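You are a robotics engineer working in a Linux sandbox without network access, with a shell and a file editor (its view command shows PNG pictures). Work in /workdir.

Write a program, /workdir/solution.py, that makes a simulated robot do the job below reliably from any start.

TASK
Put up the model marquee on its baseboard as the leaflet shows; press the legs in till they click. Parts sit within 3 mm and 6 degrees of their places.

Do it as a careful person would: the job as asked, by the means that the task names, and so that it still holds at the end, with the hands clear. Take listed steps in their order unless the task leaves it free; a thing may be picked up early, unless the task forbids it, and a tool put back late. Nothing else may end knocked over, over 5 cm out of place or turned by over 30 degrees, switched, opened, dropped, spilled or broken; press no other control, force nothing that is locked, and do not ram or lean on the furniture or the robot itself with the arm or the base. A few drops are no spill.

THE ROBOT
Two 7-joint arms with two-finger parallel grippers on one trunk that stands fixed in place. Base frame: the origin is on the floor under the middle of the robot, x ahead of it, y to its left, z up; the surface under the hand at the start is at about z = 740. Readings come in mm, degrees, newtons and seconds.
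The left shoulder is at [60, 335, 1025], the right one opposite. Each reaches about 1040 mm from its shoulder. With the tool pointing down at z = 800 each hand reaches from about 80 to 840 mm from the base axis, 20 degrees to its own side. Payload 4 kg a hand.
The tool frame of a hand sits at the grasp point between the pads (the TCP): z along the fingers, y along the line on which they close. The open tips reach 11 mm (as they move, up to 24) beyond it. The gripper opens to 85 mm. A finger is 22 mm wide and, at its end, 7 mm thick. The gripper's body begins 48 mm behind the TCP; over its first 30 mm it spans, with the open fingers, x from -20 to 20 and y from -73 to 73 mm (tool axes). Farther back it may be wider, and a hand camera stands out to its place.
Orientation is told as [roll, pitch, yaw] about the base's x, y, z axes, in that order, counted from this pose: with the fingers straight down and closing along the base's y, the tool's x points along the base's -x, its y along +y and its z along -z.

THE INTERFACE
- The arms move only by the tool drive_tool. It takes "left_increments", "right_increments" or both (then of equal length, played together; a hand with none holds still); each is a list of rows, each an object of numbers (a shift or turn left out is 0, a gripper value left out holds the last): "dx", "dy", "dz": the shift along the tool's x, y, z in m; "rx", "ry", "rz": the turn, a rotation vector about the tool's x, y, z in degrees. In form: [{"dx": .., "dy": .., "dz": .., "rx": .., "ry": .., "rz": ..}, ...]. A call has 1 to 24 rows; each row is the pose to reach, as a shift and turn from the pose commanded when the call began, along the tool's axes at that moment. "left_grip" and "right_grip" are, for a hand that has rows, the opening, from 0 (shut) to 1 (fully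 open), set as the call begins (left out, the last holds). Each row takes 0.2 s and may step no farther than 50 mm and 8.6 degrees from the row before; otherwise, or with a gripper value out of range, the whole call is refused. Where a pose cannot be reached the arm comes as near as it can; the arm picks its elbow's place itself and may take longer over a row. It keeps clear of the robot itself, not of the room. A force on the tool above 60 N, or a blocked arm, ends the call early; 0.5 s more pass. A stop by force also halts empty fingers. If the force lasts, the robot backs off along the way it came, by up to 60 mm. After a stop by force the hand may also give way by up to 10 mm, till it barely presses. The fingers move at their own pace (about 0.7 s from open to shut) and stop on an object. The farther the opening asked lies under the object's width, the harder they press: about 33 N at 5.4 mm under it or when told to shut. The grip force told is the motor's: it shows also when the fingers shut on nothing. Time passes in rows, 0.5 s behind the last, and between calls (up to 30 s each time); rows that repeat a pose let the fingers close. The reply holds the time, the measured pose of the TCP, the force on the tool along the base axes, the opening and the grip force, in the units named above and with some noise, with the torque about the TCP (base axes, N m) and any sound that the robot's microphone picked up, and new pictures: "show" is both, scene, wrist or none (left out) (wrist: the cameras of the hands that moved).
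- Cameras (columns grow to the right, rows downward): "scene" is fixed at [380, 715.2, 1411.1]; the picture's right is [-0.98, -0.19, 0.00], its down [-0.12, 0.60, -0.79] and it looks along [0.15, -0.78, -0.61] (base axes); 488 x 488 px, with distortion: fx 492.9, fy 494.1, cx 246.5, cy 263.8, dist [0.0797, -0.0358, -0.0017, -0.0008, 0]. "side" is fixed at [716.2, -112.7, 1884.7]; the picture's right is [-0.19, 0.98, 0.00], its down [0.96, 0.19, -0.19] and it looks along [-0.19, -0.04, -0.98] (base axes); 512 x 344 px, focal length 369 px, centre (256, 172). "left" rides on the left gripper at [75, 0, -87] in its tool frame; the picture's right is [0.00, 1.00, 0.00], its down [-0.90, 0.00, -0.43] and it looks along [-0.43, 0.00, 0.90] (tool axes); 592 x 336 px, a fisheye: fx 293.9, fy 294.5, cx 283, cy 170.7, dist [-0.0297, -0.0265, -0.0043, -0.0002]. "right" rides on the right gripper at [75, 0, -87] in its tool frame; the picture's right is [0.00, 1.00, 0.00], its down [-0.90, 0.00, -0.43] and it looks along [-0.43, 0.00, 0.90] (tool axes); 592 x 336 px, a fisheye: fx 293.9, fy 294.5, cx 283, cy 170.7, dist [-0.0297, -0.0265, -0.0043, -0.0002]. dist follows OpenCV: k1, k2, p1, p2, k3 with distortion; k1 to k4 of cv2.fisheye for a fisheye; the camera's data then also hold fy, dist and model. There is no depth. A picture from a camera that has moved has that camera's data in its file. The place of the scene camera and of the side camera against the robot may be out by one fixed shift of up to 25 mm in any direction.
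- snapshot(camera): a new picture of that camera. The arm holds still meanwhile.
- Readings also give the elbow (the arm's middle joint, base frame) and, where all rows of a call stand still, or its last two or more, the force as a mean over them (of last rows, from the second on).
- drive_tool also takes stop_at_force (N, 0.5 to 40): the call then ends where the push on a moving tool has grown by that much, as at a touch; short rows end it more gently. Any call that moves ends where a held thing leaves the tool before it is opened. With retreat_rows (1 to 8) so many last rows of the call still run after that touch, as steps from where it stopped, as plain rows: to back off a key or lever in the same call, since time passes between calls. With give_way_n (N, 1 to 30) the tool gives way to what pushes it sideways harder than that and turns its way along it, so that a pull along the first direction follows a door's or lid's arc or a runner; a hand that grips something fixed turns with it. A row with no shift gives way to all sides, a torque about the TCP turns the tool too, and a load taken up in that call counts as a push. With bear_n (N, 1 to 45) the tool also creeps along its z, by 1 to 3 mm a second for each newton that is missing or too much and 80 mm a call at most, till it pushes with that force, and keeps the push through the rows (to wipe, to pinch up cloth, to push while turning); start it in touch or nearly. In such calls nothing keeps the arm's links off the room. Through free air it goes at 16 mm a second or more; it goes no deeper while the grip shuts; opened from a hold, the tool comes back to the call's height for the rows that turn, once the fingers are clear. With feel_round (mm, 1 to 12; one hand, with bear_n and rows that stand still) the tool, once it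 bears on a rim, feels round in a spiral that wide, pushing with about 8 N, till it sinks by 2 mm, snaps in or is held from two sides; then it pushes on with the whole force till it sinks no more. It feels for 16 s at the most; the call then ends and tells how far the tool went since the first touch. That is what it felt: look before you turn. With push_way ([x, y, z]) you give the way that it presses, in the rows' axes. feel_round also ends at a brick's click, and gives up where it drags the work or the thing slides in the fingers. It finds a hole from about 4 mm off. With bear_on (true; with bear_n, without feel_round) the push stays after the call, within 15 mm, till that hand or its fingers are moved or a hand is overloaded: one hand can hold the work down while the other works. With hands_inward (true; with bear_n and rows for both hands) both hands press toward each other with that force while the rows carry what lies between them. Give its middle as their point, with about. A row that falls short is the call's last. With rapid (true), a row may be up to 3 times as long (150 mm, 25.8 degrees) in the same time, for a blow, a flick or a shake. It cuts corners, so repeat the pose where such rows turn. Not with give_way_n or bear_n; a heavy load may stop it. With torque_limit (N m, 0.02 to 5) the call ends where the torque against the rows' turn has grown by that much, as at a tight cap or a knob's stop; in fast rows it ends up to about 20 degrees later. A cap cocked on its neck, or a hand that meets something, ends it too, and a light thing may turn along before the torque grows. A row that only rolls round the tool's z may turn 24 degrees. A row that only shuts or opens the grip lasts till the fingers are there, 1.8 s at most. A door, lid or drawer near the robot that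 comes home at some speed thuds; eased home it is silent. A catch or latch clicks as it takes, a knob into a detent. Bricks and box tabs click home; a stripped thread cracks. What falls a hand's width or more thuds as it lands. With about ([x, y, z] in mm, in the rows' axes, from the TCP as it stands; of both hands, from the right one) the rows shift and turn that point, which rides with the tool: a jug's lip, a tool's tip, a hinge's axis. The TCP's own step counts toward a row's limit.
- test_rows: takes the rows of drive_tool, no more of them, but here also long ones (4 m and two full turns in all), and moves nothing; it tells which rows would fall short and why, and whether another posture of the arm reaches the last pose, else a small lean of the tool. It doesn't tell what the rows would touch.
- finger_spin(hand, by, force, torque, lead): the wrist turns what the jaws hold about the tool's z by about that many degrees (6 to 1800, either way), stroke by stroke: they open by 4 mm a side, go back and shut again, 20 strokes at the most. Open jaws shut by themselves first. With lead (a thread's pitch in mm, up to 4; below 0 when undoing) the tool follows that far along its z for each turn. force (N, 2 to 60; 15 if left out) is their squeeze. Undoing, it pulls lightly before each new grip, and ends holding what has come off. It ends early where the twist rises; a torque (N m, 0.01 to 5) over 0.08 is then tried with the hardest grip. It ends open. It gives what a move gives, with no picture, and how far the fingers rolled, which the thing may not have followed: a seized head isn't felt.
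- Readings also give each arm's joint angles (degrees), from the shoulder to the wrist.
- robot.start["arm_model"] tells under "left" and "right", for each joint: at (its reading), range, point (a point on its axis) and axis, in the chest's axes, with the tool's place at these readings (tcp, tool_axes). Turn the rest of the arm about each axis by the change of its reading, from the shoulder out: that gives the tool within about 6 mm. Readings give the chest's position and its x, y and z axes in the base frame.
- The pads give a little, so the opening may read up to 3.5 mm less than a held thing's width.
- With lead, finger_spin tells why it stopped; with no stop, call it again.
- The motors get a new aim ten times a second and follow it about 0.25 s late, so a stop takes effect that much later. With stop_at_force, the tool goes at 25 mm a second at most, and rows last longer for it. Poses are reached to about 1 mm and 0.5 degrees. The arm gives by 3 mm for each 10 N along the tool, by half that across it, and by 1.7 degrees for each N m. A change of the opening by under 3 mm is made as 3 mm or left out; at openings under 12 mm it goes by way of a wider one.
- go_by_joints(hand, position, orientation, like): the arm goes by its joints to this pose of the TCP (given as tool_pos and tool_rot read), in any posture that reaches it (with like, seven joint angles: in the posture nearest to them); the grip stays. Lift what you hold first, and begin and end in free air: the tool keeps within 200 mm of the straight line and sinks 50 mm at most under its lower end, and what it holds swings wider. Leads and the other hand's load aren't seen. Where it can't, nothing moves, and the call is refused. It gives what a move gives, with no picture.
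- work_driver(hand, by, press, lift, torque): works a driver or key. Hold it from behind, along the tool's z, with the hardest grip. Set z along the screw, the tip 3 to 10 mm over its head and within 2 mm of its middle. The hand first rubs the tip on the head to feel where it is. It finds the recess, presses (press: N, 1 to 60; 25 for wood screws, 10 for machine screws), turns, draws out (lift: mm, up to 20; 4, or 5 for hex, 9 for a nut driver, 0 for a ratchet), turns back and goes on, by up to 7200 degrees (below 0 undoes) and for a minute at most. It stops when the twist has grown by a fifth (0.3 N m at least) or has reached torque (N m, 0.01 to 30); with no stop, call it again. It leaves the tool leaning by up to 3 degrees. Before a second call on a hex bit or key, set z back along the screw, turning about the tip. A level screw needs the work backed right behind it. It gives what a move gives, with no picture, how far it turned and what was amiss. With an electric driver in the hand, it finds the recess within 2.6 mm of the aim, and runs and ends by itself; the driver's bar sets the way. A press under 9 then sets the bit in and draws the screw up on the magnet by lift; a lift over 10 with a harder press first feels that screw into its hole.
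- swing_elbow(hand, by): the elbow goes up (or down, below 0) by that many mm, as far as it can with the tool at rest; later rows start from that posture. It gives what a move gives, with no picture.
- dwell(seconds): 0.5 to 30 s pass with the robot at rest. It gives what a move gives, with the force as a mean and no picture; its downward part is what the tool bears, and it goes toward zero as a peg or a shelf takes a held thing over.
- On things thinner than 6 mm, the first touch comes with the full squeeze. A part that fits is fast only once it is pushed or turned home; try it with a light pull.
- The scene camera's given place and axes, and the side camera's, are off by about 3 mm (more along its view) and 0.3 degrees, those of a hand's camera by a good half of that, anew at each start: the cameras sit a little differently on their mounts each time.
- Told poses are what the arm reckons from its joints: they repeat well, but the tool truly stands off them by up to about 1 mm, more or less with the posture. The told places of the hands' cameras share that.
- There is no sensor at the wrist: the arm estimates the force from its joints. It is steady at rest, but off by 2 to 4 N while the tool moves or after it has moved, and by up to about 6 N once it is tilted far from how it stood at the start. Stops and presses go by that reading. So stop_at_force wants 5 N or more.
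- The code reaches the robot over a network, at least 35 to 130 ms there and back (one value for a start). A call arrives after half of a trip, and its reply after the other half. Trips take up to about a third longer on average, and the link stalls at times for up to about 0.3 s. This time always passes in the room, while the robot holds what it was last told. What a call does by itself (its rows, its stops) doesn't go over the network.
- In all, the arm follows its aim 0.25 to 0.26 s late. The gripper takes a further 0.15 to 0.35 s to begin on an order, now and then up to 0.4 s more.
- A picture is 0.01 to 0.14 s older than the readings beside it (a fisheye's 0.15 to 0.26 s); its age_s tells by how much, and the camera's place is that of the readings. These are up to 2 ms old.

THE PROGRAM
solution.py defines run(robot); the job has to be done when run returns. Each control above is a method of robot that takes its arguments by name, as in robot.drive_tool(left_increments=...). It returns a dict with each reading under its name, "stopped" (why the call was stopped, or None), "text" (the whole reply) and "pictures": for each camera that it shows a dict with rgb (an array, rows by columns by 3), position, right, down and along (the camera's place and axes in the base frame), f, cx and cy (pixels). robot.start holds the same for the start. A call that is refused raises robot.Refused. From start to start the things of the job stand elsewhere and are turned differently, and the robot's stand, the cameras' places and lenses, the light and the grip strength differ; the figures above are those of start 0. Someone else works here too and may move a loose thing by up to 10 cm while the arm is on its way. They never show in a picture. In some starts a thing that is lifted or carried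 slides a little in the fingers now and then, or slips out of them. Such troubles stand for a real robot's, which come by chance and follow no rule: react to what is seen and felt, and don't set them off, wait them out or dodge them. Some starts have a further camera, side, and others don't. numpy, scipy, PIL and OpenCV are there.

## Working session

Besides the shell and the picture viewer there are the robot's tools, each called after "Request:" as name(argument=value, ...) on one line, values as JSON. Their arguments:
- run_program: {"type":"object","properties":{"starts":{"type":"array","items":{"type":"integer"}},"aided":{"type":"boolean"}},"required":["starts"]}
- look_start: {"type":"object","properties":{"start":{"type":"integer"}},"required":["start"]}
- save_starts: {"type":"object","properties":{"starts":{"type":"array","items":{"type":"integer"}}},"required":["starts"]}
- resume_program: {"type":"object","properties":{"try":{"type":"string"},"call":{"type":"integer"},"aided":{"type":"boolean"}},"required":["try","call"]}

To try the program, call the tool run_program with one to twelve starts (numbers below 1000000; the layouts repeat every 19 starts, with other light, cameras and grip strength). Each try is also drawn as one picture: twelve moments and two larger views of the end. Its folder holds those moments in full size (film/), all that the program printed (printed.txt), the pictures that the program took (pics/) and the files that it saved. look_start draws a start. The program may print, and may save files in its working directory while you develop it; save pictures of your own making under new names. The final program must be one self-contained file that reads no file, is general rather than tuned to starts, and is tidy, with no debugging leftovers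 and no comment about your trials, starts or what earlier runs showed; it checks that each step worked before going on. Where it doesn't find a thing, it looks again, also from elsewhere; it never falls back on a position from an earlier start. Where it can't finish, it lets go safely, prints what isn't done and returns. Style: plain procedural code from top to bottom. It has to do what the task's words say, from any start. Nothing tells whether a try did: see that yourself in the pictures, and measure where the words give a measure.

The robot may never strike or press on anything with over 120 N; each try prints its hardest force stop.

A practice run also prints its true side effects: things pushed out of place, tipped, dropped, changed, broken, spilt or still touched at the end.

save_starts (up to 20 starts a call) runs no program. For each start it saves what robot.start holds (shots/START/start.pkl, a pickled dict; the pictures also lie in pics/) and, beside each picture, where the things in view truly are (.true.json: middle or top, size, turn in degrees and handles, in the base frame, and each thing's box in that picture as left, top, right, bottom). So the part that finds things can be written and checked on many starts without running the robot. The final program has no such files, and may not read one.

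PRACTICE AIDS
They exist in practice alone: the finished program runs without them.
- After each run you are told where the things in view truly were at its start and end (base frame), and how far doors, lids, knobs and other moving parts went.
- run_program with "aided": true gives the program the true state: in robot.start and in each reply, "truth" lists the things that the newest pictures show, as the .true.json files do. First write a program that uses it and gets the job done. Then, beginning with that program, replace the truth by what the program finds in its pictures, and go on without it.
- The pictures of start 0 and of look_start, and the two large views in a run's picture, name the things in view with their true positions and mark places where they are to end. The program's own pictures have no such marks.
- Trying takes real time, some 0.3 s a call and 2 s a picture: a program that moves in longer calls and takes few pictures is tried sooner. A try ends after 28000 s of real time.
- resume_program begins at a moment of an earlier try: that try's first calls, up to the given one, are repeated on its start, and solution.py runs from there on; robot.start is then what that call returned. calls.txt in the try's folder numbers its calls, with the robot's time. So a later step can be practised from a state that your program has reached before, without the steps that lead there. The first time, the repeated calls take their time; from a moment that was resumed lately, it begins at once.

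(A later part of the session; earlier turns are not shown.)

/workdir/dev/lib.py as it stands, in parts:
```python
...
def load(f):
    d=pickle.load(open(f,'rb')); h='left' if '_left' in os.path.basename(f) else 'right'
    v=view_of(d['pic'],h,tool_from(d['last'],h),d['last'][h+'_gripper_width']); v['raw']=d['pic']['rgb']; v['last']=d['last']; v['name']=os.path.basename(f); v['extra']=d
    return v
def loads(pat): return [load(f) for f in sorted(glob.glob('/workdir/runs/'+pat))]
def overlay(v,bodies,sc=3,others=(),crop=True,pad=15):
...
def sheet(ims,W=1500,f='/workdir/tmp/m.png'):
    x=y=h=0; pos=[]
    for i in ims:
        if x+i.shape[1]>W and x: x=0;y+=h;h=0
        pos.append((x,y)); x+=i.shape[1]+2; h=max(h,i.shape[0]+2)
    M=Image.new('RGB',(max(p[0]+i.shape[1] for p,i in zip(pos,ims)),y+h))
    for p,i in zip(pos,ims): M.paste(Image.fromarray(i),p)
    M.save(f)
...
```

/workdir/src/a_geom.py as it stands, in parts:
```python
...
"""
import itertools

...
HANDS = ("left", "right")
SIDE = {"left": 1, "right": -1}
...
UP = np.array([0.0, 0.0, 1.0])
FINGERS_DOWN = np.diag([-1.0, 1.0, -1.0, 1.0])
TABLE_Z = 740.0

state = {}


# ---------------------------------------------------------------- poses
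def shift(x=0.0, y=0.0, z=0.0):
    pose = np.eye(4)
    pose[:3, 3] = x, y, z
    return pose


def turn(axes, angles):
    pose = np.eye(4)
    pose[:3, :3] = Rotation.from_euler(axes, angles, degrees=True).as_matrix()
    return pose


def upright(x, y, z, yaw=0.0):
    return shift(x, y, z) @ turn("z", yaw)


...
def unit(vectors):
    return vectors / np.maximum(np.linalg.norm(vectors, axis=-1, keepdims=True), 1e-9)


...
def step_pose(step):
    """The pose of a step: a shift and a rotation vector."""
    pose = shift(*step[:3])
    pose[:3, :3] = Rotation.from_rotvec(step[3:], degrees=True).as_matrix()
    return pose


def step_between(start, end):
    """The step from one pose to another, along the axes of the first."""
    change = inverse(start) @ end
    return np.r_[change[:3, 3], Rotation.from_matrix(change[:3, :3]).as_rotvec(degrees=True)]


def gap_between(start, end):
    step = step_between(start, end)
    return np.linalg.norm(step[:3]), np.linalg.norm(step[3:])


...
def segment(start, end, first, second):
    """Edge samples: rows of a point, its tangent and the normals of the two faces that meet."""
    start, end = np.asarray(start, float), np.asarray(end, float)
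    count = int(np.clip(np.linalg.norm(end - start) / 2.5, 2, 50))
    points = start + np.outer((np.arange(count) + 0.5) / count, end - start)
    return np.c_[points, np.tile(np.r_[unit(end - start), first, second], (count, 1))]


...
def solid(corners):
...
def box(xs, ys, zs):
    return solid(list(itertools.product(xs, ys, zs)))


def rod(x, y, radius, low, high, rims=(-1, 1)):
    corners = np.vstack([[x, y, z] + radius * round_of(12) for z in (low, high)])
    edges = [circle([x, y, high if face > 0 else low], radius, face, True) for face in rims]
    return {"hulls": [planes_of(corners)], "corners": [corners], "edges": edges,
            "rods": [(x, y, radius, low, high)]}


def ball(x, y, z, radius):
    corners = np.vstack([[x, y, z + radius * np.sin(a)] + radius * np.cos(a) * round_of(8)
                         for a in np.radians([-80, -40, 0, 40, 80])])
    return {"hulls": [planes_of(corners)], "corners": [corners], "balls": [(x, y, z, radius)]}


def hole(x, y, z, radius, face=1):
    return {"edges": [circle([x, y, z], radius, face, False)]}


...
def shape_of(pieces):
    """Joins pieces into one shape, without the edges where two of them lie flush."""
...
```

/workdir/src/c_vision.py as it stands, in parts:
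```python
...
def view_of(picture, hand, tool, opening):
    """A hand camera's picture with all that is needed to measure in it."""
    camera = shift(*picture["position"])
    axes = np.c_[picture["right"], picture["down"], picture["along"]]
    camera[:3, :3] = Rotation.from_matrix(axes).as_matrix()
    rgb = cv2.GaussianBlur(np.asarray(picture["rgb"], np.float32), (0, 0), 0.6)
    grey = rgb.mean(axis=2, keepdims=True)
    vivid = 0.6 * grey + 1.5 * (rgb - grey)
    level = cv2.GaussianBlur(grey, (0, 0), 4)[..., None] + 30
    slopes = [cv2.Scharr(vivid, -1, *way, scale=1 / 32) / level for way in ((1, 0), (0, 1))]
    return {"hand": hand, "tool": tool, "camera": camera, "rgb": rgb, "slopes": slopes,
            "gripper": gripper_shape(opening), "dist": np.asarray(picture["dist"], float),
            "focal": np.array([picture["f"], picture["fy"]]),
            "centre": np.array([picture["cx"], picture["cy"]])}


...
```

```bash
cd /workdir; cat > src/b_shapes.py <<'E'
def pin(x, y, radius, low, high):
    return [rod(x, y, radius, low, high - radius, rims=(-1,)), ball(x, y, high - 0.8 * radius, 0.8 * radius)]


def slab(half_width, section):
    """A solid that reaches as far to both sides along x, with a convex section in y and z."""
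    return solid([(x, y, z) for x in (-half_width, half_width) for y, z in section])


@functools.lru_cache(maxsize=None)
def gripper_shape(opening):
    """The hand in its tool frame, a little larger than it is."""
    half = opening / 2
    tip = np.sqrt(57.15 ** 2 - (half - 5) ** 2) - 32.5
    pieces = [box((-32, 32), (-40, 40), (-100, -63)), rod(0, 0, 47, -310, -85),
              box((-60, -30), (-18, 18), (-145, -90)), box((30, 90), (-50, 50), (-200, -150))]
    for side in (-1, 1):
        pad = [(half - 0.3, tip + 1), (half + 8.5, tip + 1), (half + 8.5, tip - 40), (half - 0.3, tip - 40)]
        back = [(half + 8, tip - 12), (half + 16, tip - 24), (half + 16, tip - 42), (half + 8, tip - 42)]
        inner = [(half + 1, tip - 39), (half + 15, tip - 38), (22, -80), (5, -74)]
        outer = [(half + 10, tip - 34), (half + 32, tip - 45), (max(69, half + 33), -68), (69, -95), (20, -85)]
        for width, section in ((12, pad), (9, back), (20, inner), (15, outer)):
            pieces.append(slab(width, [(side * y, z) for y, z in section]))
    return shape_of(pieces)


def board_shape():
    lawn = [(-143, -98, 18.6), (143, -98, 18.6), (143, 98, 18.6), (-143, 98, 18.6)]
    pieces = [box((-149.3, 149.3), (-104.3, 104.3), (0, 18.6)),
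              {"edges": [segment(lawn[k - 1], lawn[k], UP, UP) for k in range(4)]}]
    for x, y in itertools.product(FRAME_XS, EAVE_YS):
        pieces += [rod(x, y, 9.75, 18.6, 34), hole(x, y, 33.9, 5.2)]
    return shape_of(pieces)


def truss_shape():
    pieces = [box((-5.8, 5.8), (-6, 6), (21, 62)), box((-70, 70), (-6, 6), (15, 22))] + pin(0, 0, 2.25, 62, 84)
    for side in (-1, 1):
        rafter = [(67.8, 24.2), (5.5, 58.2), (1.6, 51), (63.9, 17)]
        pieces += [solid([(side * x, y, z) for x, z in rafter for y in (-6, 6)]), rod(side * 75, 0, 7.2, 0, 22)]
        pieces += pin(side * 75, 0, 2.25, 22, 34)
    return shape_of(pieces)


def rail_shape():
    holes = [hole(x, 0, 5 + 5 * face, 2.9, face) for x in FRAME_XS for face in (-1, 1)]
    return shape_of([box((-127, 127), (-6.5, 6.5), (0, 10))] + holes)


def bay_shape():
    pieces = [box((-23.5, 23.5), (-7, 7), (63, 80)), box((-48.2, 48.2), (-7.7, 7.7), (61, 63.5))]
    for side in (-1, 1):
        slope = unit(np.array([0, side * 42.5, 79.7]))
        stripes = [segment((x, side * 7.7, 63.5), (x, side * 87.4, 21), slope, slope)
                   for x in 13.75 * np.arange(-2.5, 3)]
        pieces += [slab(48.2, [(side * 7.7, 63.5), (side * 87.4, 21), (side * 87.4, 18.5), (side * 7.7, 61)]),
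                   box((-48.2, 48.2), (side * 85, side * 87.4), (3, 21)), {"edges": stripes}]
    return shape_of(pieces)


FRAME_XS = (-115, 0, 115)
EAVE_YS = (-75, 75)
SHAPES = {
    "board": board_shape(),
    "leg": shape_of([rod(0, 0, 5, 0, 96)] + pin(0, 0, 2.95, 96, 108)),
    "truss": truss_shape(),
    "rail": rail_shape(),
    "finial": shape_of([rod(0, 0, 6.7, 0, 13.5), rod(0, 0, 3, 13.5, 17, rims=()), ball(0, 0, 22.7, 7.5)]),
    "bay": bay_shape(),
    "leg rack": shape_of([box((-75, 75), (-47, 47), (0, 29.5))]),
    "truss rack": shape_of([box((-90, 90), (-75, 75), (0, 10))]),
    "rail rack": shape_of([box((-85, 85), (-50, 50), (0, 4))]
                          + [box((x - 5, x + 5), (-48, 48), (4, 15)) for x in (-70, 70)]),
    "leaflet": shape_of([slab(210, [(0, 0), (200, 225), (200, 0)])]),
}


E
sed -i 's/^import itertools/import functools\nimport itertools/' src/a_geom.py
sed -i 's/gripper_shape(opening), "dist"/gripper_shape(round(opening)), "dist"/' src/c_vision.py
cat > src/e_motion.py <<'E'
# ---------------------------------------------------------------- the arms

class Trouble(Exception):
    """A step did not work."""


def call(control, **arguments):
    """Uses one of the robot's controls and keeps its readings."""
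    robot = state["robot"]
    try:
        reply = getattr(robot, control)(**arguments)
    except robot.Refused as refusal:
        raise Trouble(f"the robot refused a move: {refusal}") from refusal
    if "t" in reply:
        state["readings"] = reply
    return reply


def reading(hand, name):
    return np.array(state["readings"][f"{hand}_{name}"], float)


def tool_pose(hand):
    return shift(*reading(hand, "tool_pos")) @ turn("xyz", reading(hand, "tool_rot")) @ FINGERS_DOWN


def opening_of(hand):
    return float(reading(hand, "gripper_width"))


def angle_about(axis, start, end):
    return np.degrees(np.arctan2(np.cross(start, end) @ axis, start @ end))


def shoulder_to_wrist(hand, tool):
    return tool[:3, 3] - WRIST_TO_TCP * tool[:3, 2] - state["shoulder"][hand]


def posture_for(hand, tool):
    """The joint angles for a pose of the tool, with the elbow up and somewhat outward."""
    side, reach = SIDE[hand], shoulder_to_wrist(hand, tool)
    length, way = np.linalg.norm(reach), unit(reach)
    above = unit(UP - way[2] * way)
    out = np.cos(ELBOW_OUT) * above + np.sin(ELBOW_OUT) * side * np.cross(above, way)
    lean = np.clip((UPPER_ARM ** 2 + length ** 2 - FOREARM ** 2) / (2 * UPPER_ARM * length), -0.999, 0.999)
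    upper = lean * way + np.sqrt(1 - lean ** 2) * out
    fore, fingers = unit(reach - UPPER_ARM * upper), tool[:3, 2]
    shoulder, elbow, wrist = unit(np.cross([UP, upper, fore], [upper, fore, fingers]))
    return np.array([-side * np.degrees(np.arctan2(upper[1], upper[0])), angle_about(shoulder, UP, upper),
                     angle_about(side * upper, shoulder, elbow), angle_about(elbow, upper, fore),
                     angle_about(side * fore, elbow, wrist), angle_about(wrist, fore, fingers),
                     angle_about(side * fingers, wrist, -tool[:3, 1])])


def strain(hand, tool):
    """0 for a pose that the arm takes with ease, 1 or more for one that is beyond it."""
    joints = posture_for(hand, tool)
    length = np.linalg.norm(shoulder_to_wrist(hand, tool))
    return max(0, (length - 670) / 57, (joints[3] - 128) / 14, (joints[5] - 100) / 15, (28 - joints[5]) / 18,
               (abs(joints[6]) - 155) / 25, (abs(joints[4]) - 100) / 50)


def drive(hand, poses, opening=None, **options):
    """Sends the tool through up to 24 poses in one call."""
    start = tool_pose(hand)
    steps = [step_between(start, pose) / [1000, 1000, 1000, 1, 1, 1] for pose in poses]
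    options[f"{hand}_increments"] = [dict(zip(("dx", "dy", "dz", "rx", "ry", "rz"), step.tolist()))
                                     for step in steps]
    if opening is not None:
        options[f"{hand}_grip"] = opening / FULL_OPENING
    return call("drive_tool", **options)


def line_between(start, end, stride):
    distance, angle = gap_between(start, end)
    count = int(max(distance / stride, angle / 7)) + 1
    return [start @ step_pose(step_between(start, end) * k / count) for k in range(1, count + 1)]


def follow(hand, waypoints, stride=35, opening=None):
    """Moves the tool through free air and lets it come to rest."""
    corners = [tool_pose(hand)] + list(waypoints)
    poses = [pose for pair in zip(corners, corners[1:]) for pose in line_between(*pair, stride)]
    poses += poses[-1:] * 2
    for part in np.array_split(poses, (len(poses) + 23) // 24):
        reply = drive(hand, part, opening)
        distance, angle = gap_between(tool_pose(hand), part[-1])
        if reply["stopped"] or distance > 6 or angle > 2:
            raise Trouble(f"the {hand} arm fell {distance:.0f} mm and {angle:.0f} degrees short"
                          f" ({reply['stopped'] or 'out of reach'})")


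def settle(hand, goal):
    """Takes out what is left between the tool and a pose that it has nearly reached."""
    for _ in range(3):
        distance, angle = gap_between(tool_pose(hand), goal)
        if distance < 0.25 and angle < 0.1:
            break
        follow(hand, [goal], stride=10)


def set_posture(hand, tool):
    """Brings the arm into its usual posture at a pose in free air."""
    turned = Rotation.from_matrix((tool @ FINGERS_DOWN)[:3, :3]).as_euler("xyz", degrees=True)
    like = np.clip(posture_for(hand, tool), -172, 172)
    call("go_by_joints", hand=hand, position=tool[:3, 3].tolist(), orientation=turned.tolist(),
         like=like.tolist())


def hand_pose(hand, x, y, z, spin=0.0, lean=0.0):
    """A pose with the fingers down, spun the way that the hand's wrist has room for."""
    return upright(x, y, z, SIDE[hand] * spin) @ turn("y", lean) @ FINGERS_DOWN


def sweep_between(hand, start, end):
    """Poses on the straight way between two, turning the way round that the wrist allows."""
    spins = []
    for pose in (start, end):
        reach = shoulder_to_wrist(hand, pose)
        bearing = np.degrees(np.arctan2(reach[1], reach[0]))
        yaw = np.degrees(np.arctan2(-pose[0, 1], pose[1, 1]))
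        roll = reading(hand, "joint angles")[6] if pose is start else posture_for(hand, pose)[6]
        spins.append(yaw + 360 * np.round((bearing + SIDE[hand] * (165 - roll) - yaw) / 360))
    first, last = (turn("z", -spin) @ shift(*-pose[:3, 3]) @ pose for spin, pose in zip(spins, (start, end)))
    leaning = step_between(first, last)
    angle = np.hypot(spins[1] - spins[0], np.linalg.norm(leaning))
    count = int(max(gap_between(start, end)[0] / 25, angle / 6)) + 1
    return [upright(*(start[:3, 3] + share * (end - start)[:3, 3]), spins[0] + share * (spins[1] - spins[0]))
            @ first @ step_pose(share * leaning) for share in np.linspace(0, 1, count + 1)]


def look(hand):
    picture = call("snapshot", camera=hand)["pictures"][hand]
    return view_of(picture, hand, tool_pose(hand), opening_of(hand))


E
python3 - <<'E'
s=open('/workdir/src/a_geom.py').read()
s=s.replace('TABLE_Z = 740.0\n','TABLE_Z = 740.0\nFULL_OPENING = 85.0\nUPPER_ARM, FOREARM, WRIST_TO_TCP = 420.8, 314.4, 309.5\nELBOW_OUT = np.radians(25)\n')
open('/workdir/src/a_geom.py','w').write(s)
E
cat > dev/dbg.py <<'E'

# ---- dev hooks
import pickle as _pk, sys as _sys, time as _time
np.set_printoptions(precision=2, suppress=True, linewidth=200)
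_n = [0, 0]
_call = call
def call(control, **a):
    try:
        r = _call(control, **a)
    except Trouble as e:
        open("log.txt", "a").write(f"REFUSED {control} {e}\n")
        raise
    _n[1] += 1
    if control == "snapshot":
        _n[0] += 1
        f = _sys._getframe(2); tag = f.f_code.co_name + "-" + f.f_back.f_code.co_name
        world = [{k: v for k, v in b.items() if k in ("kind", "pose", "seat")} for b in state.get("things", [])]
        _pk.dump({"pic": r["pictures"][a["camera"]], "last": {k: v for k, v in state["readings"].items() if k not in ("pictures", "truth")},
                  "truth": r.get("truth"), "world": world, "mount": state["mount"], "table": state.get("table")}, open(f"s{_n[1]:04d}_{a['camera']}_{tag.replace('<','').replace('>','')}.pkl", "wb"))
    else:
        h = a.get("hand") or ("left" if "left_increments" in a else "right")
        extra = [l for l in r["text"].split("\n") if not l.startswith(("t:", "left_", "right_", "chest", "left joints", "right joints"))]
        open("log.txt", "a").write(f"{_n[1]} t={r.get('t')} {_sys._getframe(2).f_code.co_name}<{_sys._getframe(3).f_code.co_name} {h[0]} n={len(a.get(h + '_increments', []))} {r.get(h + '_tool_pos')} {r.get(h + '_tool_rot')} F={r.get(h + '_wrist_force')} w={r.get(h + '_gripper_width')} J={np.round(r.get(h + '_joint angles', [])).astype(int)} {extra or ''}\n")
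    return r
def dbg(*a):
    print(f"[{_n[1]}]", *a)
E
cat > dev/build.sh <<'E'
cd /workdir; cat src/*.py dev/dbg.py "$@" > solution.py; python3 -c "import solution"
E
cat > dev/t_survey.py <<'E'
def run(robot):
    state.update(robot=robot, readings=robot.start, mount={h: np.eye(4) for h in HANDS})
    state["shoulder"] = {h: np.add(robot.start["arm_model"][h]["point"][1], robot.start["chest position"]) for h in HANDS}
    for h in HANDS:
        dbg(h, reading(h, "joint angles"), posture_for(h, tool_pose(h)).round())
        set_posture(h, hand_pose(h, 480, SIDE[h] * 320, 1080))
        dbg(h, reading(h, "joint angles"), posture_for(h, tool_pose(h)).round(), state["readings"]["t"])
    for h in HANDS:
        for x, y in ((600, 300), (370, 300)):
            follow(h, sweep_between(h, tool_pose(h), hand_pose(h, x, SIDE[h] * y, 1060, 0, 10 if x < 400 else 0))[1:])
            look(h)
        follow(h, sweep_between(h, tool_pose(h), hand_pose(h, 450, SIDE[h] * 520, 1020, 90))[1:])
E
sh dev/build.sh dev/t_survey.py; cd dev; cat > g1.py <<'E'
from lib import *
state['mount']=pickle.load(open('mount5.pkl','rb'))
ims=[]
for n in ('s010','s025','s036'):
    v,=loads(f'003*/{n}*'); im=v['raw'].copy(); g=v['gripper']
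    v2=dict(v,tool=shift(0,0,5000))
    ims.append(overlay(v2,[{'shape':g,'pose':v['tool']}],sc=1.5))
sheet(ims,1600)
E
python3 g1.py
```

```text
(no output)
```

View /workdir/tmp/m.png

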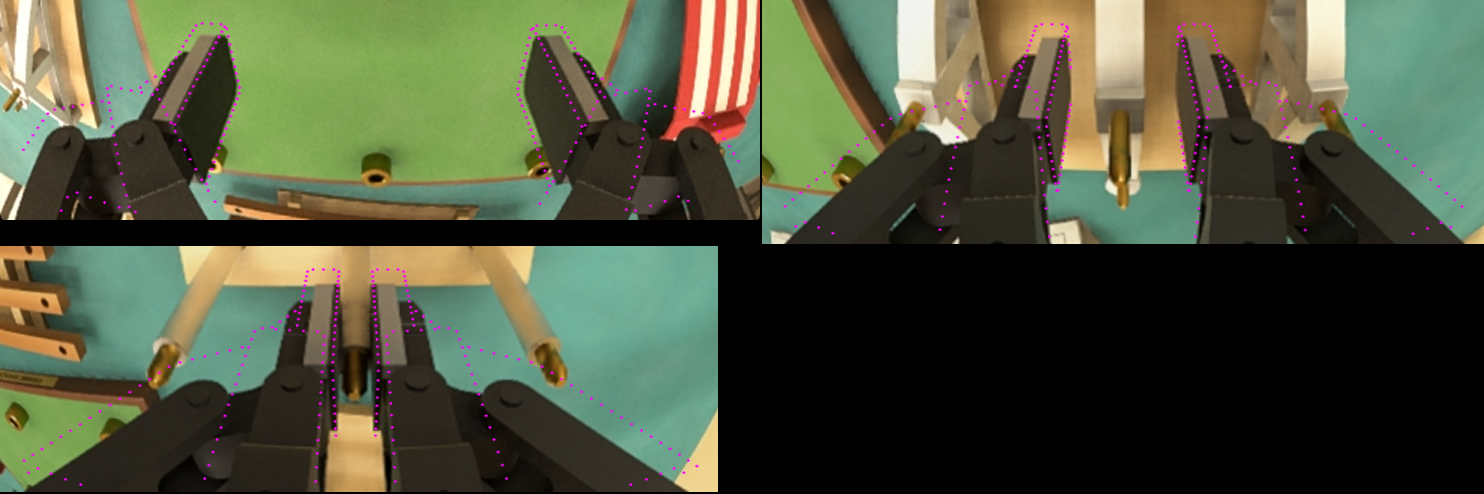

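```bash
cd /workdir; python3 - <<'E'
s=open('src/b_shapes.py').read()
a=s.index('        back = ['); b=s.index('        for width, section')
s=s[:a]+'''        back = [(half + 2, tip - 10), (half + 15, tip - 16), (half + 17, tip - 48), (half + 2, tip - 48)]
        inner = [(half + 1, tip - 46), (half + 16, tip - 46), (22, -80), (5, -74)]
        outer = [(half + 12, tip - 45), (half + 33, tip - 45), (max(69, half + 33), -68), (69, -95), (20, -85)]
'''+s[b:]
s=s.replace('((12, pad), (9, back), (20, inner), (15, outer))','((11, pad), (10, back), (20, inner), (14.5, outer))').replace('tip + 1)','tip)')
open('src/b_shapes.py','w').write(s)
E
sh dev/build.sh dev/t_survey.py
```

```text
(no output)
```

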